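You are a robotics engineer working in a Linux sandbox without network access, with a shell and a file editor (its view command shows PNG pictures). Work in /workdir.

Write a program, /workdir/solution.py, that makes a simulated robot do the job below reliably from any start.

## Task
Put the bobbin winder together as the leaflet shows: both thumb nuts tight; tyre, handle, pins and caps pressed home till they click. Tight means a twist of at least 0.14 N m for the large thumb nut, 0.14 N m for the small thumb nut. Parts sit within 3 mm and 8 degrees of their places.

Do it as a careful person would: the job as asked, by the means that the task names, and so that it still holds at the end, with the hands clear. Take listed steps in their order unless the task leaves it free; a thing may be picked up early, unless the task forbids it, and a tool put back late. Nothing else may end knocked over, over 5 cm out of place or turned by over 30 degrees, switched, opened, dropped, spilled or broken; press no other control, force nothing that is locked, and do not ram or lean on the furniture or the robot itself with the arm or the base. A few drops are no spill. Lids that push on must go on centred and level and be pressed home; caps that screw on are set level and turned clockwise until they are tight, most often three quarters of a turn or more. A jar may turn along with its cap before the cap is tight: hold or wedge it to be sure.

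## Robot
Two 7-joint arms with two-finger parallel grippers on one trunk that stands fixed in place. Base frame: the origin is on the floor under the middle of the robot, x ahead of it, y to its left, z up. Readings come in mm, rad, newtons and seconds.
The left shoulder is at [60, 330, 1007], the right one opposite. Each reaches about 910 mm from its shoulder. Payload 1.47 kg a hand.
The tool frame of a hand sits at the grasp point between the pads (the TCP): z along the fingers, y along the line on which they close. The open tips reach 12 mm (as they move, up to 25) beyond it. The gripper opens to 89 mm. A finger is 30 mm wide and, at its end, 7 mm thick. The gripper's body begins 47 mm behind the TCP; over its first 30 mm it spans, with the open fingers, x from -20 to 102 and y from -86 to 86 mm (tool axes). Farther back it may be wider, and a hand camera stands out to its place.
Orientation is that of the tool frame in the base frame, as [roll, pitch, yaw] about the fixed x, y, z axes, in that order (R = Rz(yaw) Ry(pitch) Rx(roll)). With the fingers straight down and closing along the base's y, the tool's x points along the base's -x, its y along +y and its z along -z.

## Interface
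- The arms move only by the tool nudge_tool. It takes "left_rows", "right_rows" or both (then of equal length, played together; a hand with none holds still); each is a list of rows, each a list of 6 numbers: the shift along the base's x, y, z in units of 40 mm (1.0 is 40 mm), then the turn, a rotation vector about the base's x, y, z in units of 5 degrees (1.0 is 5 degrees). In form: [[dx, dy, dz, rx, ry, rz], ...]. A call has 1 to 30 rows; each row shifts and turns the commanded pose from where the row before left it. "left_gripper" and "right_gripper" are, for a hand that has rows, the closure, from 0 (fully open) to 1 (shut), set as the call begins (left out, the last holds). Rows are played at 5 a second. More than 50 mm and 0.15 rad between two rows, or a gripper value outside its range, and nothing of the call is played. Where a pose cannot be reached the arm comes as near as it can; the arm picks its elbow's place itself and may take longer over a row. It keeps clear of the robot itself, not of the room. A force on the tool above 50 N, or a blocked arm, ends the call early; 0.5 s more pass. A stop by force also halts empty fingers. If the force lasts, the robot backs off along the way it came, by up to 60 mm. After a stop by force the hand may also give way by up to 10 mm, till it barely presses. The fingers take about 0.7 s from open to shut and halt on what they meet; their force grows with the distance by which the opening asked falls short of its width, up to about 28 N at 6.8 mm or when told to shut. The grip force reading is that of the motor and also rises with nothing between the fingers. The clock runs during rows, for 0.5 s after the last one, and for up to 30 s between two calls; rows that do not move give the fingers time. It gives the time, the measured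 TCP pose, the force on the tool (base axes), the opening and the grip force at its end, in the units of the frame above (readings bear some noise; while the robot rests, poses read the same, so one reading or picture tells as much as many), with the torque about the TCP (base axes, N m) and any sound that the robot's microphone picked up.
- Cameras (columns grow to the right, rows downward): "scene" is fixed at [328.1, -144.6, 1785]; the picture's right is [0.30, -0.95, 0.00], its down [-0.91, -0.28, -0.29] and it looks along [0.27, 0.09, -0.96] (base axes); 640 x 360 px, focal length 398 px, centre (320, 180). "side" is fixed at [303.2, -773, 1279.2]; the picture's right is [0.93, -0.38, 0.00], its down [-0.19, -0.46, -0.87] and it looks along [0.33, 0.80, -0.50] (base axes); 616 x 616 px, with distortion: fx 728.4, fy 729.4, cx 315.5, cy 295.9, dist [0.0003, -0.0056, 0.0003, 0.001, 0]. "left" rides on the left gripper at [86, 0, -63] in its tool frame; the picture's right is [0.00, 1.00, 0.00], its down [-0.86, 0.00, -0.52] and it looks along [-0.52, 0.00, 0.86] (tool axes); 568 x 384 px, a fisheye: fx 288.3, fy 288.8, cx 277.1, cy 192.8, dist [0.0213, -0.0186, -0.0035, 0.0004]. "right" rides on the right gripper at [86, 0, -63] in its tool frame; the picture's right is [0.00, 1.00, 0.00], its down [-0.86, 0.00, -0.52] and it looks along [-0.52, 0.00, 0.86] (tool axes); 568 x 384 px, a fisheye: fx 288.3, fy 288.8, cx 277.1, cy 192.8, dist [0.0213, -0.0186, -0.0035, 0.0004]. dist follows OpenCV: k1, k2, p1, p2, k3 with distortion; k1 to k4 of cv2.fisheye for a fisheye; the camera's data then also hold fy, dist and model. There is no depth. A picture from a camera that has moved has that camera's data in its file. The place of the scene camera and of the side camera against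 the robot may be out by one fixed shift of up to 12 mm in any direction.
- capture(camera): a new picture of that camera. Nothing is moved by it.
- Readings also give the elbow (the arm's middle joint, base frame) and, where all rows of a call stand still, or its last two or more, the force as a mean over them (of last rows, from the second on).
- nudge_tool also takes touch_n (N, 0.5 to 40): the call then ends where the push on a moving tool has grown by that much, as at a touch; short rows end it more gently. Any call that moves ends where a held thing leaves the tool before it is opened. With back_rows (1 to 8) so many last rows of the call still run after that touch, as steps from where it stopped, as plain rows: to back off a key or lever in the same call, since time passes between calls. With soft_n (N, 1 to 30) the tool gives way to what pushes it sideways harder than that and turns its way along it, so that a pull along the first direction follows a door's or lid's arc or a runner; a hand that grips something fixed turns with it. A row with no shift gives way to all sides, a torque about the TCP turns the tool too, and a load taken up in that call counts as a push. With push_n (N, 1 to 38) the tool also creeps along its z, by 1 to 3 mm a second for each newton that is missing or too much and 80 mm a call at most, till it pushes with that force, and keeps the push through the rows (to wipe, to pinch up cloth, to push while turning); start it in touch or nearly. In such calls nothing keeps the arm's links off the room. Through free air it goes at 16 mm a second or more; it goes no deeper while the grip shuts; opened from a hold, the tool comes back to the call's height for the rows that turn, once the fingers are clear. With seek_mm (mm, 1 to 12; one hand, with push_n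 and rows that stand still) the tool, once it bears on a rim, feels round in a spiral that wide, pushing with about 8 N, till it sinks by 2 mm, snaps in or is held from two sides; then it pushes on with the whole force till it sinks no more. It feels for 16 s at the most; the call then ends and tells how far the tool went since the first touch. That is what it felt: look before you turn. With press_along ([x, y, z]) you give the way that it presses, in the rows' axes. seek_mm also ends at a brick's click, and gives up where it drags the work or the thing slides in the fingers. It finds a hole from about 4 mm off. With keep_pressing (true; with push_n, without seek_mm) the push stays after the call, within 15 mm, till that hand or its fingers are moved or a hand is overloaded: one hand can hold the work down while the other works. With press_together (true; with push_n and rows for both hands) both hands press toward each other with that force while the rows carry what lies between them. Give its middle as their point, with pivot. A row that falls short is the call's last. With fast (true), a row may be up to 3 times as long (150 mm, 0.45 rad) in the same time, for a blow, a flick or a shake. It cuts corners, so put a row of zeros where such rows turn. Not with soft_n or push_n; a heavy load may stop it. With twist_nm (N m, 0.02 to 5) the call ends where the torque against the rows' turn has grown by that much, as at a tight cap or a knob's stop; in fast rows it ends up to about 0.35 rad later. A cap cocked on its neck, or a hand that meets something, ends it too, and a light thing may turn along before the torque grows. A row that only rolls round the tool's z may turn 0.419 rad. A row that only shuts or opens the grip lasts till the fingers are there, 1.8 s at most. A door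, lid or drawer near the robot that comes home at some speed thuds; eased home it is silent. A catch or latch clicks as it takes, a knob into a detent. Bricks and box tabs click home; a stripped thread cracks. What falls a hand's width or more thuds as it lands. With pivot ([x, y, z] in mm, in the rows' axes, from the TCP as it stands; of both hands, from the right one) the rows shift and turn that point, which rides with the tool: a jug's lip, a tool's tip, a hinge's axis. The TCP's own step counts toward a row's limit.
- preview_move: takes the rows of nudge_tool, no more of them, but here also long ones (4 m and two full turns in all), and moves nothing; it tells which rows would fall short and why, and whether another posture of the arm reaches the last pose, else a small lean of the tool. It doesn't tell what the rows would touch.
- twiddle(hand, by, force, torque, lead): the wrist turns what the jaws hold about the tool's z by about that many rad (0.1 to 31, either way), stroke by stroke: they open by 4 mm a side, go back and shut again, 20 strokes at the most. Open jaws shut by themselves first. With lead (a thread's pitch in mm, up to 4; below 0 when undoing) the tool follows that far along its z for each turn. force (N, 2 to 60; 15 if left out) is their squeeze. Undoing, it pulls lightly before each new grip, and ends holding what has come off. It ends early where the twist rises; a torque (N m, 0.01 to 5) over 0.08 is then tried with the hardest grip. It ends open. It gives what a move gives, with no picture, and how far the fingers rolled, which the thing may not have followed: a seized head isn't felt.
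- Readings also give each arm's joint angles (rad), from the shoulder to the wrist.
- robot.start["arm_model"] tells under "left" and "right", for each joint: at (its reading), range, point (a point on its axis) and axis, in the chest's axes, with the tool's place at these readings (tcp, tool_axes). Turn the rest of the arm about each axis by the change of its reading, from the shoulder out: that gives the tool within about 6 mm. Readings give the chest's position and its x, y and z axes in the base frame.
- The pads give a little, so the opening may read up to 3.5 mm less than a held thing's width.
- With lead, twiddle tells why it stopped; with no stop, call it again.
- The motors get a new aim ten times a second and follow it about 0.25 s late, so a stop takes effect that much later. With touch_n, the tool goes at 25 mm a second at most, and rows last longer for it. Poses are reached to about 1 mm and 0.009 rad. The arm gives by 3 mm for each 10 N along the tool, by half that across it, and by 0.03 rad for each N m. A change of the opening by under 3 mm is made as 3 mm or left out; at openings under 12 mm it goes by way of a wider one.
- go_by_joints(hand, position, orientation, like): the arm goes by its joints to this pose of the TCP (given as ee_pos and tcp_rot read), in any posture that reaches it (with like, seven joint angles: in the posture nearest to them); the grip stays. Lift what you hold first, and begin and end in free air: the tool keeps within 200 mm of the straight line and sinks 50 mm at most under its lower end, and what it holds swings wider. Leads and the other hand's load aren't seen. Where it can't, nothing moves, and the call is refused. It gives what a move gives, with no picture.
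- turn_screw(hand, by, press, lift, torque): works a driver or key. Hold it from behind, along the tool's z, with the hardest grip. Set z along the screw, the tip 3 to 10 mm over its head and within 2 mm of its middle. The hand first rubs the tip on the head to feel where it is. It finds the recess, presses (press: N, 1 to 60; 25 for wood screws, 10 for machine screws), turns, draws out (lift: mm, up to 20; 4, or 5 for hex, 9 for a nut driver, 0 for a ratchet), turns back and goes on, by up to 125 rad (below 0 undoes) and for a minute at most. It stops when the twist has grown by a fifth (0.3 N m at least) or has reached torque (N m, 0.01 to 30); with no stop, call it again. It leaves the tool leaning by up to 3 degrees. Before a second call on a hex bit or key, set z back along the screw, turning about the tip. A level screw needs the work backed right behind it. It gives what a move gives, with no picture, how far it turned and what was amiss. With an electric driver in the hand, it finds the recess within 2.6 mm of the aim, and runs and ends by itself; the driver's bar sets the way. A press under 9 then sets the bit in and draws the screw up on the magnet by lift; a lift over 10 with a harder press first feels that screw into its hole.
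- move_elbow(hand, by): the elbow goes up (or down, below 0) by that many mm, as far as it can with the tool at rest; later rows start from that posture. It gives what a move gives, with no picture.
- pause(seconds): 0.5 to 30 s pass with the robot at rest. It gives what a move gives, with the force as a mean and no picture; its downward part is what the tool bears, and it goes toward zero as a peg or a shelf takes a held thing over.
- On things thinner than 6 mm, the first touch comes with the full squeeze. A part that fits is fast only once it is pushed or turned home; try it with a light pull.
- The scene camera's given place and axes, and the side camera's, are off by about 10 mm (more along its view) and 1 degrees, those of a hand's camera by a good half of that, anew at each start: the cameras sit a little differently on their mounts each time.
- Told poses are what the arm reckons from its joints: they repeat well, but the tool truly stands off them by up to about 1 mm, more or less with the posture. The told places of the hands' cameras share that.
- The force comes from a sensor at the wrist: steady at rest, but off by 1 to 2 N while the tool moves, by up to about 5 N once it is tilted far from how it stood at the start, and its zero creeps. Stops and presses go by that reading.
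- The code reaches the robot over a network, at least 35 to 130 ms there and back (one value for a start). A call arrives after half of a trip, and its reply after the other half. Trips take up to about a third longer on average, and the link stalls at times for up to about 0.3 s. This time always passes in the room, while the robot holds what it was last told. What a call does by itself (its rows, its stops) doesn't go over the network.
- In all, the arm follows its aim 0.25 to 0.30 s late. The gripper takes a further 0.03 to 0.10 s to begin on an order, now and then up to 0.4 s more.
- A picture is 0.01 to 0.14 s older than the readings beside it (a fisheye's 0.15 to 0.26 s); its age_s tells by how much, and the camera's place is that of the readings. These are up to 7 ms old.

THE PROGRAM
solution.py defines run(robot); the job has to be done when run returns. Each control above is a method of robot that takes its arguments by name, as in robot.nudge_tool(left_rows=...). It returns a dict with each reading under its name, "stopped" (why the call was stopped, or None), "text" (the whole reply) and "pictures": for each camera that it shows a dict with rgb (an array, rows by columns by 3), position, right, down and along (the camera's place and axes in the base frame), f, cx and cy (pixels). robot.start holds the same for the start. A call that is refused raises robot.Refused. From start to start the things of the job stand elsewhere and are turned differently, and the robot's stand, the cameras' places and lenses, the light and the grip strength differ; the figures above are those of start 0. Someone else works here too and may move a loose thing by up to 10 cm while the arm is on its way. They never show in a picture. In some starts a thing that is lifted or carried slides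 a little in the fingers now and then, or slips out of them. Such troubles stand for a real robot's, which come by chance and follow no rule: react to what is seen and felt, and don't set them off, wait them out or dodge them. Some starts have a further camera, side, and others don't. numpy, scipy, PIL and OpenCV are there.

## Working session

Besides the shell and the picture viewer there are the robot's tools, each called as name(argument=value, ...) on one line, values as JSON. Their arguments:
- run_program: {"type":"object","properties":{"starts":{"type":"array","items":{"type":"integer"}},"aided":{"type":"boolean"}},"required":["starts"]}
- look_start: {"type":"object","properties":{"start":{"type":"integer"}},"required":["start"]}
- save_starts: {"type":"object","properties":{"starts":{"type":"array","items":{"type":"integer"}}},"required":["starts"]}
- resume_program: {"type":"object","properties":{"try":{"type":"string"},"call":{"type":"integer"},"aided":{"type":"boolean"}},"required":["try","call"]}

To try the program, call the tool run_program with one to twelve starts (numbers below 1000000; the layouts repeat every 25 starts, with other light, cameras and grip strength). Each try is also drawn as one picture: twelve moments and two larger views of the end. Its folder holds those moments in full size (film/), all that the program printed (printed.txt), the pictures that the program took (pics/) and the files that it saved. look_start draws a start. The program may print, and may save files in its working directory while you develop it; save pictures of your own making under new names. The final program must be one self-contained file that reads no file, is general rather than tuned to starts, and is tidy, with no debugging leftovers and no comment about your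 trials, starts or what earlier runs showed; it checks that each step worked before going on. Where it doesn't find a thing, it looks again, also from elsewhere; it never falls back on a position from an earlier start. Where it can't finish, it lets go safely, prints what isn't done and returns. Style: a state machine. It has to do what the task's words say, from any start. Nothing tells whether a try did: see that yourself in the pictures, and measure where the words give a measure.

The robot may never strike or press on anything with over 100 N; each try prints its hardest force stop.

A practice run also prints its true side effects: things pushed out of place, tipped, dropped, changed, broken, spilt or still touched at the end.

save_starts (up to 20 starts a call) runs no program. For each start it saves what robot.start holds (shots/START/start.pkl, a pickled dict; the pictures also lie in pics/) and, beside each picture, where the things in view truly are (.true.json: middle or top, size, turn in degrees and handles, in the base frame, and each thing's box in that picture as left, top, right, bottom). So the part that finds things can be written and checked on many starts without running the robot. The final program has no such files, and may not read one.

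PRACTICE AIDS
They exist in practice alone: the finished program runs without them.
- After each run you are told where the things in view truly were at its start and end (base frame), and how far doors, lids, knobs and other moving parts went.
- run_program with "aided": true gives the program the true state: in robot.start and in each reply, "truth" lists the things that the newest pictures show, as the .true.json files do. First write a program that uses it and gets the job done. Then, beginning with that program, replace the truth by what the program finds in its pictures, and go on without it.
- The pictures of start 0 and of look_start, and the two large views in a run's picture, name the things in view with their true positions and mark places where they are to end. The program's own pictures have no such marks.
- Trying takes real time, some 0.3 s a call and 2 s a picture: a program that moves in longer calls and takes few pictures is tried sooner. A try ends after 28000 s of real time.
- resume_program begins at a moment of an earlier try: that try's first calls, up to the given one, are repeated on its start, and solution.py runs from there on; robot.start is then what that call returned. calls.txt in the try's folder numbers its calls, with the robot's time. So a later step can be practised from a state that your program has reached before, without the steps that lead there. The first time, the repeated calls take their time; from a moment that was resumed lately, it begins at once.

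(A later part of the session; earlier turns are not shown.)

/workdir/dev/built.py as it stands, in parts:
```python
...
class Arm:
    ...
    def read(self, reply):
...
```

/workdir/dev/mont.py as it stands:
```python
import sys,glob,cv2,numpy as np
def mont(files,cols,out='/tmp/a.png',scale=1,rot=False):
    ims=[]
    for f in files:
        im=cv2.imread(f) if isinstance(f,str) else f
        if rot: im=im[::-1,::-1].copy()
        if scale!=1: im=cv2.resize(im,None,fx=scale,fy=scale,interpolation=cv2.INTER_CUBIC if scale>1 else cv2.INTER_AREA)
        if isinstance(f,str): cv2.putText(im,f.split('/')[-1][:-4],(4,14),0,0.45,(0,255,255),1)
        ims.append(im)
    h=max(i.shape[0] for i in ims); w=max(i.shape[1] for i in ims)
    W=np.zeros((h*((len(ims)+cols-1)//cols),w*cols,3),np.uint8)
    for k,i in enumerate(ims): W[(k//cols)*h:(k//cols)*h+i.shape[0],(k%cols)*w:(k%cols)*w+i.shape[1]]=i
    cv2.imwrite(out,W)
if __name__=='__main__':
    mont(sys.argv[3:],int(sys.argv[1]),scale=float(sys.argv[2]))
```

```bash
cd /workdir && cat dev/vs.py; python - <<'EOF'
import glob,re
for f in sorted(glob.glob('runs/03[89]*/out.txt')+glob.glob('runs/0[45]*/out.txt')):
    t=open(f).read()
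    m=re.search(r'FIT #\d+ cotton spool(.*?)Fitted: cotton',t,re.S)
    if not m: continue
    L=m[1].split('\n'); ft=[l for l in L if ' foot ' in l]; fe=[l for l in L if l.startswith('   felt')]
    m2=re.search(r'FIT #\d+ felt pad(.*?)Fitted: felt',t,re.S); f2=[l for l in m2[1].split('\n') if ' foot ' in l] if m2 else ['']
    g=lambda l:re.sub(r"\s+",' ',re.sub(r"#\d+ foot|\{.*\}|stopped in row|\(.* hand\):",'',l))
    print(f[6:-8].replace('_start',':'),g(f2[-1])[:45],'|',len(ft),g(ft[-1]),fe and fe[-1][9:14])
EOF
```

```text
import sys,glob,cv2,numpy as np; sys.path.insert(0,'/workdir/dev')
from mont import mont
# usage: vs.py COLS SCALE RUN:START n n n ...   (hand views nearest to these calls, turned upright)
ims=[]
for a in sys.argv[3:]:
    if ':' in a: r,k=a.split(':'); fs=sorted(glob.glob('/workdir/runs/%03d_start%s/v/*.png'%(int(r),k))); continue
    f=min(fs,key=lambda s:abs(int(s[-8:-4])-int(a))); im=cv2.imread(f); s=float(sys.argv[2]); im=cv2.resize(im,None,fx=s,fy=s,interpolation=cv2.INTER_AREA)
    cv2.putText(im,k+' #'+f[-8:-4],(4,14),0,0.5,(0,255,255),1); ims.append(im)
mont(ims,int(sys.argv[1]))
38:50  [30.6 92.4 73.2] F [0.4 0.7 0.1] w 33.6 3 TO | 15  [29.9 92.6 25.9] F [0.3 0.4 1.3] w 28.1 9 TOUCH (1.0,
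38:51  [31. 91.5 21.2] F [0.5 0.1 0.7] w 32.9 9 TOU | 3  [30.1 92. 26. ] F [0.9 0. 1.6] w 27.6 9 TOUCH (0.9,
38:52  [29.8 92.1 21.6] F [-0.3 -0.7 3.2] w 33.6  | 3  [30.5 92.1 26.3] F [ 0.8 -0.5 4.3] w 27.6  (0.4,
38:53  [30. 92.2 21.5] F [-1. 1.2 0.3] w 33.9 10 TO | 3  [30.4 91.5 26.1] F [-1. 1.4 0.7] w 27.6 10 TOUCH (0.2,
38:54  [30.7 92.2 21.1] F [ 0.5 -0.4 0.8] w 32.4  | 3  [30.6 91.7 25.8] F [ 0. -0.2 -0.3] w 28.1 9 TOUCH (1.1,
38:55  [30.4 91.4 22.9] F [ 1.7 -0.7 -0.2] w 32.7 9 | 3  [30.3 92. 26.8] F [ 1.3 -1.4 0. ] w 27.9 9 TOUCH (0.8,
38:56  [30.5 92.7 22.5] F [ 0.4 -1.1 1.5] w 34.1 10 | 3  [30.3 91. 26.7] F [ 0.6 -0.4 1. ] w 27.9 10 TOUCH (1.1,
38:57  [30.1 91.2 22.3] F [1.6 0.3 1.1] w 33.2 9 TO | 12  [30.1 91.6 26. ] F [2.4 0.1 4.1] w 27.3  (0.7,
38:59  [30. 92. 21.] F [0.4 0.8 0.2] w 33.6 10 TOUC | 3  [29.5 91.7 25.9] F [1. 1.4 0.8] w 27.2 10 TOUCH (0.5,
38:60  [30.1 91.3 22.8] F [0.9 0.1 0.2] w 32.9 9 TO | 3  [31. 92. 27.] F [ 0.9 -0.8 0.3] w 27.6 10 TOUCH (1.2,
38:61  [30.5 91.4 21.2] F [ 1.8 1.3 -0.3] w 34.0 10 | 3  [30.2 92. 26.3] F [1.9 1.3 0. ] w 27.6 10 TOUCH (0.9,
46:12  [29.7 92.1 22. ] F [-0.4 -0.1 0.5] w 33.9 ,  | 7  [30.5 91.2 26. ] F [0.1 0.6 0.3] w 27.6 , the hardest at 50 N 9 TOUCH (0.6,
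46:18  [30.5 91.6 22. ] F [-1.2 1. 4.1] w 32.8  | 3  [30.3 91.7 25.5] F [-1.6 -0.1 4.2] w 28.1  (1.1,
46:21  [30. 91.1 21.7] F [-0.1 -0.2 0.6] w 33.7 9 T | 3  [30.1 91.8 25.7] F [ 0.1 -0.3 0.4] w 27.5 10 TOUCH (0.7,
46:22  [30. 91.3 21.8] F [ 1.1 -0.1 0.2] w 32.5 9 T | 3  [30. 91.3 26.1] F [ 0.8 -1.1 0.5] w 26.9 8 TOUCH (1.1,
51:20  [31.1 91.4 73.3] F [ 0.4 -1. 0.6] w 32.5 4 T | 3  [30.6 91.6 25.7] F [-0.6 -1.1 3.5] w 27.9  (0.6,
52:37  [29.8 92. 26.3] F [-0.6 0.3 0.6] w 33.8 4 TO | 3  [30.6 91.7 26. ] F [-0.4 0.5 1.2] w 27.7 9 TOUCH (1.1,
52:38  [30.1 93.1 21.4] F [-1.1 0.9 4.1] w 33.6  | 3  [29.9 91.9 26. ] F [1. 1.7 1.2] w 27.9 9 TOUCH (0.7,
52:39  [30.7 92.5 22.4] F [-0.8 -1.5 -0.3] w 34.0 9 | 3  [30.8 92. 26.5] F [-0.4 -0.3 2. ] w 26.9  (0.8,
52:40  [29.9 92.3 21.8] F [-2. 0.5 2.6] w 34.0  | 3  [30.1 91.8 25.8] F [-1.2 0.2 0.5] w 26.6 9 TOUCH (0.8,
52:41  [30.3 91.8 21.5] F [-1.8 0.2 2.1] w 34.0  | 3  [29.6 91.8 25.8] F [-0.6 0.2 -0.2] w 27.5 9 TOUCH (0.5,
52:42  [30. 92.6 21.2] F [-1.6 0.8 3.3] w 33.6  | 3  [30.9 92.4 26.3] F [-0.8 0.1 1.5] w 27.5 10 TOUCH (0.6,
52:43  [30.1 92. 19.9] F [-1. 0.3 1.4] w 32.5  | 3  [29.5 92.5 26.9] F [ 0. -0.9 2.8] w 27.9  (0.7,
52:44  [29.7 92. 22.2] F [ 0.6 -0.8 0. ] w 32.8 9 T | 3  [30.3 91.6 26.2] F [ 0.4 -0.8 2.7] w 28.1  (0.4,
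52:45  [30.2 91.1 21.6] F [-1.2 -0.2 2.4] w 32.9  | 4  [30.8 91.7 25.9] F [-0.4 -1.1 0.1] w 28.1 10 TOUCH (0.6,
52:47  [30.1 91.6 22.3] F [-0.4 -0.7 0.5] w 32.3 10 | 3  [30.1 91.3 26.5] F [-0.2 -0.3 0.3] w 27.0 9 TOUCH (0.9,
52:48  [30.1 92.1 21.6] F [-1.8 0.8 3. ] w 34.1  | 3  [30. 92.2 25.7] F [-0.1 -0.1 0.7] w 26.8 10 TOUCH (0.8,
54:62  [30.1 91.9 20.9] F [-1.7 0.3 3.3] w 34.1  | 3  [30.1 91.5 25.6] F [-1.2 0. 3.4] w 26.8  (0.9,
54:63  [29.8 91.9 21.4] F [-1.5 0.6 3.1] w 33.6  | 3  [29.9 92.5 25.9] F [-0.4 -0.4 2.9] w 27.5  (0.2,
54:64  [30.1 91.8 21.2] F [0.1 0.6 0.2] w 34.1 11 T | 3  [30.4 92.1 26.1] F [0.5 0.1 1.2] w 26.7 9 TOUCH (1.2,
54:65  [29.6 91.7 20. ] F [-0.2 2.7 1.6] w 33.1  | 3  [30.6 91.3 25.9] F [0.3 0.6 2.8] w 27.6  (1.1,
54:66  [30.5 91.6 21.7] F [-0.6 -0.2 1.7] w 33.9 9  | 3  [30.5 92.3 26.1] F [-0.4 -1.3 2. ] w 27.6 9 TOUCH (0.2,
54:67  [30.5 92.2 20.7] F [ 0.1 -0.5 1.2] w 33.4 8  | 3  [30. 92.2 25.4] F [-0.2 -0.6 1.1] w 27.7 8 TOUCH (0.6,
54:68  [30.2 92.4 21.9] F [0.1 0.1 0.4] w 32.4 10 T | 3  [30.3 92.2 27.1] F [ 0.1 -0.1 0.6] w 27.6 11 TOUCH (0.9,
54:69  [30.8 92.2 21.9] F [0.7 0.2 3.2] w 32.9  | 3  [30.5 92.6 26.1] F [0.4 0. 2.8] w 28.1  (1.0,
54:70  [30.5 91.9 22.3] F [-2.1 -0.7 2.8] w 32.8  | 4  [30.7 92. 26.3] F [-0.6 -1.9 0.4] w 27.9 10 TOUCH (0.4,
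54:71  [30.3 92.5 21.5] F [ 0.5 -0.7 2. ] w 33.6 9  | 7  [30.7 92.5 26. ] F [ 0.2 -0.3 2.1] w 27.6 10 TOUCH (0.3,
55:72  | 3  [29.7 91.7 25.6] F [-0.6 -0.3 0. ] w 26.8 10 TOUCH (0.7,
57:87  [30. 91.9 21.2] F [ 2.7 -0.5 1.6] w 32.3  | 3  [30.1 92.4 25.7] F [ 0.1 -0.5 3.4] w 27.7  (0.7,
57:88  [30.6 92.3 21.4] F [1.3 0.2 3.7] w 33.6  | 3  [30.4 91.6 25.5] F [ 0.7 -0.1 1.4] w 27.7 10 TOUCH (0.8,
57:89  [30.4 92.3 21.5] F [-1.5 0.6 3.7] w 34.0  | 3  [30.1 91.5 25.9] F [-0.7 0.4 3.2] w 26.8  (0.6,
57:90  [30.6 92.3 21.8] F [-3.1 0. 3.7] w 33.8  | 3  [30.8 92.3 25.8] F [-2.8 1.7 3.5] w 27.7  (1.8,
57:91  [30.3 92.2 21.6] F [ 0. -0.5 -0.4] w 34.0 11 | 3  [30.1 91.8 26.4] F [-0.6 0.1 -0.3] w 27.7 10 TOUCH (0.8,
57:92  [30.5 91.9 21.8] F [0.8 1.3 2.4] w 33.5  | 3  [29.4 91.8 26.1] F [1.6 0.8 3.4] w 27.6  (0.1,
57:93  [30.3 91.6 21.7] F [-0.8 0.5 3. ] w 32.3  | 3  [30.5 91.5 26.4] F [-0.2 0.4 0.9] w 27.9 9 TOUCH (0.6,
57:94  [30. 92.2 20.7] F [-1.7 0.4 3.3] w 32.8  | 3  [29.4 92.1 25.8] F [ 0.1 -0.6 3. ] w 28.0  (0.6,
57:95  [29.6 92.3 18.8] F [ 0.1 -0.6 0.2] w 32.3  | 3  [29.7 92. 25.9] F [ 0. -0.5 3.2] w 27.9  (0.4,
57:96  [29.7 91.5 21.8] F [-0.4 0.6 2.9] w 33.6  | 3  [30.2 91.8 25.7] F [0.8 0.1 0.9] w 27.7 10 TOUCH (1.0,
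57:97  [30.2 91.8 21.6] F [-1. 0.6 0.6] w 32.4 10 T | 3  [30. 91.2 25.5] F [-1.1 1. 2.7] w 26.9  (1.1,
57:98  [30.2 91.9 21.8] F [0.1 0.1 0.3] w 33.9 9 TO | 3  [30.6 91.6 25.8] F [0.1 0.3 0.6] w 27.5 10 TOUCH (0.3,
```

```bash
cd /workdir && python dev/vs.py 3 1.0 57:90 1337 1419 1430 57:96 1414 1498 1509; wc -l src/*.py
```

```text
   120 src/s10_geom.py
   141 src/s20_shape.py
   136 src/s25_parts.py
   267 src/s30_view.py
   172 src/s35_base.py
   105 src/s40_kin.py
   181 src/s45_room.py
   363 src/s50_find.py
   275 src/s60_arm.py
   405 src/s70_plan.py
   650 src/s80_job.py
  2815 total
```

```bash
cd /workdir && cat src/s80_job.py
```

```text
from s70_plan import *
# ----------------------------------------------------------------------------
# The job, as a state machine
# ----------------------------------------------------------------------------

# Views for calibrating: shift from the base's middle toward the arm, lean, roll and distance.
CALIBRATION_VIEWS = ((0, 31, 0, 230), (40, 20, 70, 200), (40, 15, 130, 190), (0, 48, 0, 200),
                     (40, 20, -70, 200), (40, 15, -130, 190), (50, 15, 0, 190))
SEAT_SLACK = 1.5        # the hand is planned to stop this far short of the seat
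LEAST_TWIST, AMPLE_TWIST = 0.16, 0.2    # N m
LIGHT_PUSH, HELD_PUSH, PUSH = 7.0, 24.0, 37.0
PRESS_AIMS = (0.0, 1.2, -1.2)           # tried in turn: a push off its middle cocks a cap, and then it does not catch
CRANK_SLACK = 3.5
MOST_SETBACKS, MOST_SURVEYS, MOST_LOOKS, MOST_MOVES = 14, 6, 30, 20     # for each step
MOST_FLIPS, MOST_TURNS = 4, 10


class State(Enum):
    CALIBRATE = auto()      # find the base, and from it how each camera sits on its hand
    SURVEY = auto()         # map the table and find the loose parts
    INSPECT = auto()        # look closely at the part that is next
    PLAN = auto()           # choose a grip, or a neighbour that has to go first
    PICK = auto()
    SET_DOWN = auto()       # leave the part on the table, to be gripped anew
    FIT = auto()            # bring the part onto its post
    PRESS = auto()
    SCREW = auto()
    VERIFY = auto()
    TURN_WHEEL = auto()     # bring the crank to where the leaflet shows it
    RECOVER = auto()
    LEAVE = auto()
    END = auto()


class Job:
    """Each state is the method of the same name, which returns the next state or raises a Setback."""

    def __init__(self, robot):
        self.arms = [Arm(robot, side) for side in ('left', 'right')]
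        self.arm = self.arms[0]     # the one that is away from home
        self.room = None
        self.steps = list(LEAFLET)  # still to do
        self.finds = []
        self.errands = []           # finds to be moved aside first
        self.target = self.carry = None
        self.proud = 0.0            # how far the part on its post still is above its seat
        self.seated = False         # whether the hand has felt it go home
        self.pin_lean = np.zeros(3)
        self.flaws = []
        self.count = Counter()

    def run(self, state=State.CALIBRATE):
        while state is not State.END:
            HOOKS.get('state', lambda *a: 0)(self, state)  #DEV
            try:
                state = getattr(self, state.name.lower())()
            except Exception as setback:
                HOOKS.get('error', lambda *a: 0)(setback)  #DEV
                print(f'Setback in {state.name}: {setback}')
                self.count['setbacks'] += 1
                beyond = self.count['setbacks'] - MOST_SETBACKS
                state = State.RECOVER if beyond <= 0 else State.LEAVE if beyond <= 3 else State.END
        undone = '; '.join(self.flaws + [f'the {step.kind.name} is not fitted' for step in self.steps])
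        print(f'Not done: {undone}.' if undone else 'The bobbin winder is put together.')

    @property
    def step(self):
        return self.steps[0]

    # --- helpers

    def planner(self, body):
        return Planner(self.arms, self.room, body, self.count['misses'])

    def use(self, arm):
        """Gives the table to this arm."""
        if arm is not self.arm:
            self.arm.travel(self.arm.home, self.room)
        self.arm = arm
        return arm

    def spend(self, what, most):
        """Counts an attempt, and tells whether it is still allowed in this step."""
        self.count[what] += 1
        return self.count[what] <= most

    def sort_finds(self):
        """Decides what each find is, and enters the likely ones in the room."""
        identify(self.finds, [step.kind for step in self.steps if step not in self.room.fitted])
        self.room.loose = [find.body for find in self.finds if find.kind or find.best.score > CLEAR_SCORE]

    def replace_find(self, old, new):
        self.finds = [find for find in self.finds + [new] if find not in (old, None)]
        self.errands = [new if find is old else find for find in self.errands if new or find is not old]
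        self.sort_finds()

    def note(self, body):
        """Enters a part whose place is known, and gives its find."""
        find = Find({body.kind: Sighting(body, 1.0, 1.0, CLEAR_SCORE)})
        self.replace_find(None, find)
        return find

    def track_base(self, view, point):
        """Brings the base to where this view sees it, most exactly at this point; gives the shift there.

        A close view is trusted with small shifts only.
        """
        base = self.room.base
        spot = base.into(point) * [1, 1, 0]
        seen, count = base_in_view(view, base)
        seen, found = levelled(seen, spot), search_base(view, [base.p[2]])
        if (norm((found.p - base.p)[:2]) > 8 if found else count < 18) and self.spend('searches', 2):
            self.find_base_anew()
            raise Setback('the base was not seen where it had been')
        if count >= 45 and norm(seen.out(spot) - base.out(spot)) < 4:
            self.room.slide_base(base.toward(seen, min((count - 30) / 45, 1)))
        log('   base', count, self.room.base.p, round(heading(self.room.base.rot[:, 0]), 2))  #DEV
        return self.room.base.out(spot) - base.out(spot)

    def find_base_anew(self):
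        self.arm.travel(self.arm.home, self.room)
        base = self.locate_base(self.arm, [self.room.base.p[2]])
        if norm(base.p[:2] - self.room.base.p[:2]) > 3:
            self.room.slide_base(base)

    def close_views(self, body):
        """Two close views of the body, by the arm that is at work if it is not much the farther one."""
        planner = self.planner(body)
        for arm in sorted(self.arms, key=lambda arm: norm(arm.joints.shoulder - body.centre) - 60 * (arm is self.arm)):
            poses = planner.viewpoints(arm)
            if poses:
                self.use(arm)
                views = []
                for pose in sorted(poses, key=lambda pose: norm(rotvec_of(pose.rot @ arm.pose.rot.T))):
                    arm.travel(pose, self.room, 0)
                    views.append(arm.look())
                return views
        return []

    def hover(self, stance, aside=0):
        """Brings the hand over a body on the base, and gives the stance's pose as the base is seen from there."""
        arm = self.use(stance.arm)
        arm.travel(stance.pose.shifted(UP * (HOVER + self.proud) + aside), self.room, stance.opening)
        return stance.pose.shifted(self.track_base(arm.look(), stance.body.centre))

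    def finishing(self):
        """The state that follows once the part is on its post."""
        return State.SCREW if self.step.finish is Finish.SCREW and not self.seated else State.VERIFY

    def step_done(self):
        print(f'Fitted: {self.steps.pop(0).kind.name}')
        self.count.clear()
        self.seated, self.proud = False, 0.0
        return State.INSPECT if self.steps else State.LEAVE

    # --- getting to know the place

    def calibrate(self):
        for arm in self.arms:
            if not arm.is_at(arm.home):
                arm.swing(arm.home, arm.joints.posture(arm.home, 0)[0])
            arm.open_to(0)
        for arm in self.arms:
            if not arm.calibrated:
                self.calibrate_camera(self.use(arm))
        return State.SURVEY

    def locate_base(self, arm, heights):
        """Looks for the base from high up, from one place after the other."""
        for ahead, aside in ((620, -200), (620, 50), (470, -200), (470, 50), (560, -400)):
            pose = aimed(arm.joints.shoulder + [ahead, arm.sign * aside, -250], hand_frame(0, 31), 380)
            arm.swing(pose, arm.joints.posture(pose, 0)[0])
            base = search_base(arm.look(), heights)
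            if base:
                return base
        raise Setback('the base is not in sight')

    def calibrate_camera(self, arm):
        base = self.locate_base(arm, arm.joints.shoulder[2] - 250 + np.array([0, -30, 30, -60, 60, -90]))
        room, views = Room(base), []
        for aside, lean, roll, distance in CALIBRATION_VIEWS:
            point = base.p + [0, arm.sign * aside, 0]
            poses = [aimed(point, hand_frame(arm.joints.azimuth(point), lean + more, roll), distance)
                     for more in range(0, 30, 5)]
            poses = [pose.shifted(UP * max(base.p[2] + 100 - pose.p[2], 0)) for pose in poses]
            pose = next((pose for pose in poses if arm.posture(pose, room)[0] is not None), None)
            if pose:
                arm.travel(pose, room)
                views.append(arm.look())
        _, base, trusted = calibrate(views, base)
        if not trusted:
            raise Setback(f'the pictures of the {arm.side} camera do not agree')
        room = Room(faced(base, views))
        arm.mount, base, _ = calibrate(views, room.base, self.feel_height(arm, room))
        arm.cast = colour_cast([view.correct(arm.mount) for view in views], base)
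        log('  calibrated', arm.side, arm.mount, base.p, room.base.p)  #DEV
        if self.room is None:
            self.room = Room(base)
        else:
            gap = self.room.base.p - base.p
            arm.offset = gap if norm(gap) < 4 else gap * UP
            self.room.move_base(base.shifted(arm.offset))
        arm.calibrated = True
        arm.rest()

    def feel_height(self, arm, room):
        """Touches bare places of the base with the finger tips, and gives its height, or None."""
        for spot in ((-38, 15 * arm.sign - 10), (38, -25)):
            point = room.base.out([*spot, 0])
            rot = hand_frame(arm.joints.azimuth(point), 20 if spot[0] > 0 else 15)
            pose = Pose(point - rot @ [-PAD_HALF, 0, tip_reach(0)], rot)
            if arm.posture(pose, room)[0] is not None:
                arm.travel(pose.shifted(UP * HOVER), room)
                arm.descend(pose.shifted(UP * 5), 4, 0)
                if not arm.stopped:
                    arm.shift(-UP * 10, pace=0.5, touch_n=3)
                touched = arm.stopped
                arm.rest()
                height = arm.pose.out(hand_points(arm.width)[0])[:, 2].min()
                arm.rise(HOVER + 10)
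                if touched and abs(height - point[2]) < 4:
                    return height
        return None

    def survey(self):
        if not self.spend('surveys', MOST_SURVEYS):
            return State.LEAVE
        room, views = self.room, []
        if self.finds or room.fitted:
            self.find_base_anew()
        other = self.count['surveys'] % 2 == 0
        for arm in sorted(self.arms, key=lambda arm: arm is not self.arm):
            views += self.sweep_table(self.use(arm), other)
        mosaic = Mosaic(views, room)
        area = map_room(views, mosaic, room)
        kinds = [step.kind for step in self.steps if step not in room.fitted]
        self.finds = find_parts(views, mosaic, area, room, kinds)
        self.sort_finds()
        HOOKS.get('survey', lambda *a: 0)(self, views)  #DEV
        self.errands = [find for find in self.finds if find.kind and self.will_be_shut_in(find.body)]
        return State.INSPECT

    def sweep_table(self, arm, other):
        """Views from above of the arm's half of the table; `other` takes them from between the usual places."""
        room, relief, views = self.room, self.room.overview(), []
        for row, aside in enumerate(range(0 if other else 60, 600, 140)):
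            for ahead in ((-225, -110, 10) if other else (-170, -50, 70))[::-1 if row % 2 else 1]:
                point = np.array([room.base.p[0] + ahead, room.base.p[1] + arm.sign * aside, room.table])
                pose = aimed(point, hand_frame(arm.joints.azimuth(point) / 2, 31), 200 if other else 220)
                pose = pose.shifted(UP * max(32 - relief.gap(pose.out(arm.cloud(0)), 12), 0))
                if arm.posture(pose, room)[0] is not None:
                    arm.travel(pose, room, 0)
                    views.append(arm.look())
        return views

    def will_be_shut_in(self, body):
        """Whether the parts that go on the base before this one will make it much harder to grip."""
        if norm(body.centre - self.room.base.p) > 280:
            return False
        later = copy.copy(self.room)
        earlier = itertools.takewhile(lambda step: step.kind is not body.kind, LEAFLET)
        later.fitted = {step: self.room.seat_of(step) for step in earlier}
        cost = Planner(self.arms, later, body).grasp_cost()
        return cost > 6 and cost > Planner(self.arms, self.room, body).grasp_cost() + 2.5

    # --- fetching a part

    def inspect(self):
        kind = self.step.kind
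        choices = [find for find in self.finds if find.kind is kind]
        needed = sum(step.kind is kind for step in self.steps)
        if self.seated and sum(find.claim(kind) > 0.85 for find in choices) < needed:
            self.room.fitted[self.step] = self.room.seat_of(self.step)
            self.sort_finds()
            return self.step_done()
        self.seated = False
        best = max(choices, key=lambda find: find.claim(kind), default=None)
        if best is None or best.trust < 0.3 and self.count['surveys'] < MOST_SURVEYS:
            return State.SURVEY
        self.target = self.look_closely(self.errands[-1] if self.errands else self.rival(best) or best)
        if self.target in self.errands or self.target and self.target.kind is kind and not self.rival(self.target):
            return State.PLAN
        return State.INSPECT if self.spend('looks', MOST_LOOKS) else State.LEAVE

    def rival(self, find):
        """If this find is doubtful even from near by: another one that might be the part, and has had no close look."""
        kind = self.step.kind
        rivals = [other for other in self.finds if not other.close and other.kind is None and other.claim(kind) > 0.25]
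        doubtful = find.close and find.claim(kind) < 0.75
        return max(rivals, key=lambda other: other.claim(kind)) if doubtful and rivals else None

    def look_closely(self, old):
        """Replaces the find by what close views show there, which may be nothing."""
        views = self.close_views(old.body)
        new = find_again(old, views, self.room, [step.kind for step in self.steps])
        HOOKS.get('inspect', lambda *a: 0)(self, old, new, views)  #DEV
        if new:
            sightings = {kind: seen for kind, seen in new.sightings.items() if new.claim(kind) > 0.45}
            new = Find(sightings, close=True, trust=old.trust) if sightings else None
        self.replace_find(old, new)
        if new and new.kind is WHEEL:
            new.body.crank = find_crank(new.body, views, False, range(0, 360, 2))[0]
        return new

    def plan(self):
        if not self.spend('moves', MOST_MOVES):
            return State.LEAVE
        body = self.target.body
        planner = self.planner(body)
< truncated lines 310-358 >
...body.centre + shift).moved(arm.pose.inverse())
        arm.held.centre[1], arm.held.axis = 0, unit(arm.held.axis * ([0, 1, 0] if take.grip.endwise else [1, 0, 1]))
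        self.replace_find(self.target, None)
        arm.rise(HOVER, pace=8)
        on_base = (np.abs(self.room.base.into(self.carry.put.body.centre)[:2]) < BASE_HALF).all()
        return State.FIT if on_base else State.SET_DOWN

    def set_down(self):
        self.lay_down(self.carry.put)
        return State.INSPECT

    def lay_down(self, put):
        arm = self.arm
        arm.carry(put.pose.shifted(UP * HOVER), self.room)
        arm.descend(put.pose.shifted(-UP * 3), 2.5, 9)
        body = replace(put.body, centre=np.r_[arm.load().centre[:2], put.body.centre[2]])
        if angle(body.axis, UP) < body.shape.tipping:
            rise = body.shape.height / 2 - body.shape.depth(body.axis)
            body = replace(body, centre=body.centre + UP * rise, axis=UP)
        arm.open_to(put.opening)
        self.note(body)
        arm.rise(HOVER)

    # --- mounting it

    def fit(self):
        arm, step = self.arm, self.step
        arm.clicked = False
        for reach in (1.5, 2.8, 4.0):
            zero = self.line_up()
            if self.thread_on(zero, reach):
                break
        else:
            raise Setback(f'the {step.kind.name} does not go onto its place')
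        if step.post is SPOOL_SOCKET and step.kind is not SPOOL_PIN:
            arm.glide(self.poised(self.foot_height()), pace=0.5)    # the pin has play in its socket: draw it upright
        arm.descend(self.poised(step.seat - 3, False), 4, 9)
        if step.finish is Finish.CLICK:
            arm.bear_down(zero, HELD_PUSH, self.poised(step.seat - 1.5).p[2])
        elif step.finish is Finish.REST and self.foot_height() > step.seat + 2.5:
            arm.bear_down(zero, LIGHT_PUSH, self.poised(step.seat + 1).p[2])
        self.proud = max(self.foot_height() - step.seat, 0)
        self.seated = step.finish is Finish.REST and self.proud < 4
        self.room.fitted[step] = replace(self.room.seat_of(step), crank=arm.load().crank)
        self.release(self.carry.put.opening)
        return self.finishing()

    def release(self, opening):
        """Takes the hand off the part on its post; a catch may click as late as that."""
        try:
            self.arm.open_to(opening)
            self.arm.rise(HOVER)
        finally:
            self.seated |= self.step.finish is Finish.CLICK and self.arm.clicked

    def thread_on(self, zero, reach):
        """Dabs the part at its post, then at places round it, and tells whether it has found its way on."""
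        arm, entry = self.arm, self.step.entry
        rim, aim = entry, self.pin_lean * (self.step.post is SPOOL_SOCKET)
        for offset in [aim] + [aim + reach * level(yaw) for yaw in range(0, 360, 360 // int(4 * reach))]:
            arm.glide_free(self.poised(rim + 3).shifted(offset), pace=5)
            arm.descend(self.poised(entry - 4).shifted(offset), 4, 8)
            rim = max(rim, self.foot_height())
            if arm.stopped:
                arm.bear_down(zero, LIGHT_PUSH, self.poised(entry - 3.5).p[2])
            if arm.clicked or self.foot_height() < max(rim - 3.5, entry - 2.8):
                return True
            arm.shift(UP * (rim + 3 - self.foot_height()), pace=5)
        return False

    def line_up(self):
        """Holds the part over its post, looks at both, and brings it down to just above the entry."""
        arm, step, room, put = self.arm, self.step, self.room, self.carry.put
        seat = room.seat_of(step)
        top = max(room.relief(seat.centre, 80).under(seat.points()).max(), room.base.p[2] + step.entry)
        pose = put.pose.shifted(seat.centre - put.body.centre + UP * (top + 14 - seat.foot[2]))
        if norm((pose.p - arm.pose.p)[:2]) < 8 and arm.is_at(pose, 60):
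            arm.glide(pose)
        else:
            arm.carry(pose, room)
        view = arm.look()
        self.track_base(view, seat.centre)
        if step.post is CRANK_POST:
            crank, match = find_crank(room.part(WHEEL), [view], False, np.arange(-8, 8.1, 0.5))
            log('   crank', heading(room.part(WHEEL).crank), heading(crank), match)  #DEV
            room.part(WHEEL).crank = crank if match > 0.25 else room.part(WHEEL).crank
        self.look_in_hand(view)
        zero = arm.force
        arm.glide_free(self.poised(top + 8 - room.base.p[2]), pace=5)
        return zero

    def look_in_hand(self, view):
        """Corrects where the part sits between the fingers, also if it has slid."""
        arm, load = self.arm, self.arm.load()
        patch = Patch(view, load.centre, load.shape.size + 16)
        closing = arm.pose.rot[:, 1]
        was_up = arm.pose.rot @ self.carry.take.pose.rot[2]
        sideways = unit(cross(closing, was_up))
        frame = np.array([sideways, closing, cross(sideways, closing)]).T
        fit = refine(load.shape, [patch], Fit(load.centre, load.axis), spread=(2, 0.7, 0.5), lean=1, frame=frame)
        slid = max((refine(load.shape, [patch], Fit(load.centre - UP * down, load.axis), spread=(1.5, 0.7, 1.5), lean=1,
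                           frame=frame) for down in (-3, 0, 3, 6, 9)), key=lambda fit: fit.evidence)
        show(patch, load.shape, fit, 'held'); log('   held', fit.centre - load.centre, '%.1f m %.2f' % (angle(fit.axis, load.axis), fit.match), 'slid', slid.centre - load.centre, '%.1f m %.2f' % (angle(slid.axis, load.axis), slid.match))  #DEV
        if slid.match > fit.match + (0.12 if norm(slid.centre - load.centre) > 4 else 0.25):
            fit = slid
        if fit.match > 0.2:
            arm.held = replace(load, centre=fit.centre, axis=fit.axis).moved(arm.pose.inverse())

    def poised(self, height, centred=True):
        """The tool's pose that holds the part upright with its foot this high over the base, by default at its post."""
        load, seat = self.arm.load(), self.room.seat_of(self.step)
        upright = self.arm.pose.turned(turn_between(load.axis, UP), load.foot)
        return upright.shifted((seat.foot + UP * (height - self.step.seat) - load.foot) * [centred, centred, 1])

    def foot_height(self):
        return self.arm.load().foot[2] - self.room.base.p[2]

    def press(self):
        seat, seen = self.room.fitted[self.step], self.target.body
        outward = PRESS_AIMS[self.count['presses'] % len(PRESS_AIMS)]
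        self.count['presses'] += 1
        stance = self.planner(seat).press()
        if not stance:
            raise Setback(f'the fingers cannot get at the {seat.kind.name}')
        log('  press', stance)  #DEV
        lean = seen.axis * [1, 1, 0]
        home = self.hover(stance, lean * seat.shape.height)
        home = home.shifted(outward * unit(home.rot[:, 2] * [1, 1, 0]) - UP * PRESS_START)
        arm, anchor = self.arm, home.p
        arm.clicked, zero = False, arm.force
        arm.descend(home.shifted(lean * seat.kind.push_face[0] - UP * 3), 4, self.proud + 8)
        if seat.kind.stem:
            arm.shift(UP * 1.5)
            arm.grip(seat.kind.stem, seat.kind.name)
            closing, anchor = arm.pose.rot[:, 1], None
            arm.shift(np.zeros(3), closing * (rotvec_of(turn_between(seen.axis, UP)) @ closing),
                      pivot=(seen.foot - arm.pose.p).tolist())
        arm.bear_down(zero, PUSH, home.p[2] - 3, anchor)
        self.proud = 0.0
        self.release(stance.opening)
        return State.VERIFY

    def screw(self):
        step, nut = self.step, self.room.fitted[self.step]
        stance = self.planner(nut).sweep(105)
        if not stance:
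            raise Setback(f'the fingers cannot get at the {nut.kind.name}')
        log('  sweep', stance.sweep, stance)  #DEV
        start, arm = self.hover(stance), self.arm
        arm.descend(start.shifted(UP * self.proud), 4)
        feed = step.pitch * stance.sweep / 360
        for stroke in range(int((self.proud + 3 * step.pitch) / feed)):
            for _ in range(2):
                if not arm.is_at(start.shifted(UP * self.proud), 1.0):
                    arm.orbit(start.shifted(UP * self.proud), nut.centre + UP * self.proud)
            zero = arm.force, arm.torque
            arm.grip(stance.grip.width, nut.kind.name)
            arm.shift(-UP * (feed + (stroke < 2)), [0, 0, -stance.sweep], pivot=(nut.centre - arm.pose.p).tolist(),
                      twist_nm=0.12)
            self.proud = max(self.proud - feed, 0)
            self.seated = bool(arm.stopped) and self.tighten(nut, zero)
            arm.open_to(stance.opening)
            if self.seated:
                break
        arm.rise(HOVER)
        return State.VERIFY

    def tighten(self, nut, zero):
        """Turns on in small steps till the twist is ample or the fingers slip; tells whether the nut is tight."""
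        arm, twists = self.arm, [0.0]
        for _ in range(16):
            twists.append((arm.torque - zero[1] + cross(arm.pose.p - nut.centre, arm.force - zero[0]) / 1000)[2])
            log('   twist %.3f' % twists[-1])  #DEV
            if np.mean(twists[-2:]) > AMPLE_TWIST:
                return True
            arm.shift(np.zeros(3), [0, 0, -2], pivot=(nut.centre - arm.pose.p).tolist())
        return np.median(twists[-8:]) > LEAST_TWIST

    def verify(self):
        step, room = self.step, self.room
        seat = room.fitted[step]
        views = self.close_views(seat)
        if not views:
            raise Setback(f'no camera gets near the {seat.kind.name}')
        self.track_base(views[-1], seat.centre)
        if step.post in (WHEEL_POST, CRANK_POST) and room.part(WHEEL):
            wheel = room.part(WHEEL)
            crank, match = find_crank(wheel, views, step.post is CRANK_POST, np.arange(0, 360, 1.5))
            log('   crank', wheel.crank is not None and heading(wheel.crank), heading(crank), match)  #DEV
            wheel.crank = crank if match > 0.2 else wheel.crank
            seat.centre = room.seat_of(step).centre
        seen = find_on_post(step, seat, views)
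        HOOKS.get('verify', lambda *a: 0)(self, seat, seen, views)  #DEV
        self.proud = max(seen.body.centre[2] - seat.centre[2], 0)
        if seen.match < 0.24 or seen.colour < 0.15 or seen.body.centre[2] < seat.centre[2] - 3:
            del room.fitted[step]
            return State.SURVEY
        if step.finish is Finish.SCREW and not (self.seated and self.proud < 3):
            self.seated = False
            raise Setback(f'the {step.kind.name} is not tight yet')
        most_presses = len(PRESS_AIMS) * (1 if step.kind.reversible else 2)
        if step.finish is Finish.CLICK and not self.seated and self.count['presses'] < most_presses:
            self.target = Find({step.kind: seen})
            return State.PRESS
        if self.proud > (3 if not self.seated else 6 if step.finish is Finish.REST else np.inf):
            if self.spend('doubts', 1):
                raise Setback(f'the {step.kind.name} does not seem to be all the way down')
            return self.take_back(seen.body, Planner.aside)
        if step.finish is Finish.CLICK and not self.seated and step.kind.reversible and self.spend('flips', MOST_FLIPS):
            return self.take_back(seat, Planner.turn_over)  # its faces look alike, but only one of them catches
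        if step.post in (WHEEL_POST, CRANK_POST) and room.part(WHEEL) and abs(self.crank_error()) > CRANK_SLACK:
            if self.spend('turns', MOST_TURNS):
                return State.TURN_WHEEL
            if step.kind is HANDLE:
                self.flaws.append('the crank does not point as in the leaflet')
        if step.finish is Finish.CLICK and not self.seated:
            self.flaws.append(f'the {step.kind.name} has not clicked')
        if step.kind in (SPOOL_PIN, FELT, SPOOL):
            self.pin_lean = find_pin_tip(room.part(SPOOL_PIN), 9 if step.kind is SPOOL else 50, views)
        if step.kind is SPOOL and norm(find_felt(room.part(FELT), seat, views)) > 4:
            self.flaws.append('the felt pad has slid aside under the spool')
        return self.step_done()

    def take_back(self, body, plan):
        """Has the step's part lifted off its post and laid down by this plan, to be fitted anew."""
        del self.room.fitted[self.step]
        self.seated, self.count['presses'], self.count['doubts'] = False, 0, 0
        self.target = self.note(body)
        self.carry = plan(self.planner(body))
        return State.PICK if self.carry else State.INSPECT

    def crank_error(self):
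        return wrap(heading(self.room.part(WHEEL).crank) - heading(self.room.base.rot[:, 0]) - CRANK_HEADING)

    def turn_wheel(self):
        wheel, error = self.room.part(WHEEL), self.crank_error()
        stance = self.planner(wheel).sweep(abs(error))
        if not stance:
            self.count['turns'] = MOST_TURNS
            return State.VERIFY
        log('  wheel', error, stance.sweep, stance)  #DEV
        by = -np.clip(error, -stance.sweep, stance.sweep)
        if by > 0:
            stance = replace(stance, pose=stance.pose.turned(turn([0, 0, -stance.sweep]), wheel.centre))
        self.proud = 0.0
        pose, arm = self.hover(stance), self.arm
        arm.descend(pose, 4)
        if not arm.is_at(pose, 2.5):
            raise Setback('the fingers met something on their way to the hub')
        arm.grip(stance.grip.width, 'hub')
        arm.shift(np.zeros(3), [0, 0, by], pivot=(wheel.centre - arm.pose.p).tolist(), twist_nm=0.5)
        wheel.crank = turn([0, 0, by]) @ wheel.crank
        arm.open_to(stance.opening)
        arm.rise(HOVER)
        return State.VERIFY

    # --- when things go wrong, and at the end

    def let_go(self):
        """Takes the hand up and away, leaves what it holds on the table, and brings the arm home."""
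        arm = self.arm
        if arm.gripping and arm.held is None:
            arm.open_to(arm.width + 6)
        if arm.pose.p[2] < arm.home.p[2] - 20:
            arm.shift(UP * 50, pace=10)
        if arm.held is not None:
            self.lay_down(self.planner(arm.held).put_down(arm) or self.carry.take)
        if self.room:
            arm.travel(arm.home, self.room)

    def recover(self):
        self.let_go()
        if not all(arm.calibrated for arm in self.arms):
            return State.CALIBRATE
        if self.target in self.finds:
            self.target.trust /= 2
            self.sort_finds()
        lost, self.arm.lost, seat = self.arm.lost, None, self.room.seat_of(self.step)
        self.count['misses'] += lost is None
        if lost and lost.kind is seat.kind and norm((lost.centre - seat.centre)[:2]) < 12:
            self.room.fitted[self.step] = seat
            return State.VERIFY
        return self.finishing() if self.step in self.room.fitted else State.INSPECT

    def leave(self):
        self.let_go()
        for arm in self.arms:
            arm.open_to(OPEN)
        return State.END


def run(robot):
    Job(robot).run()
```

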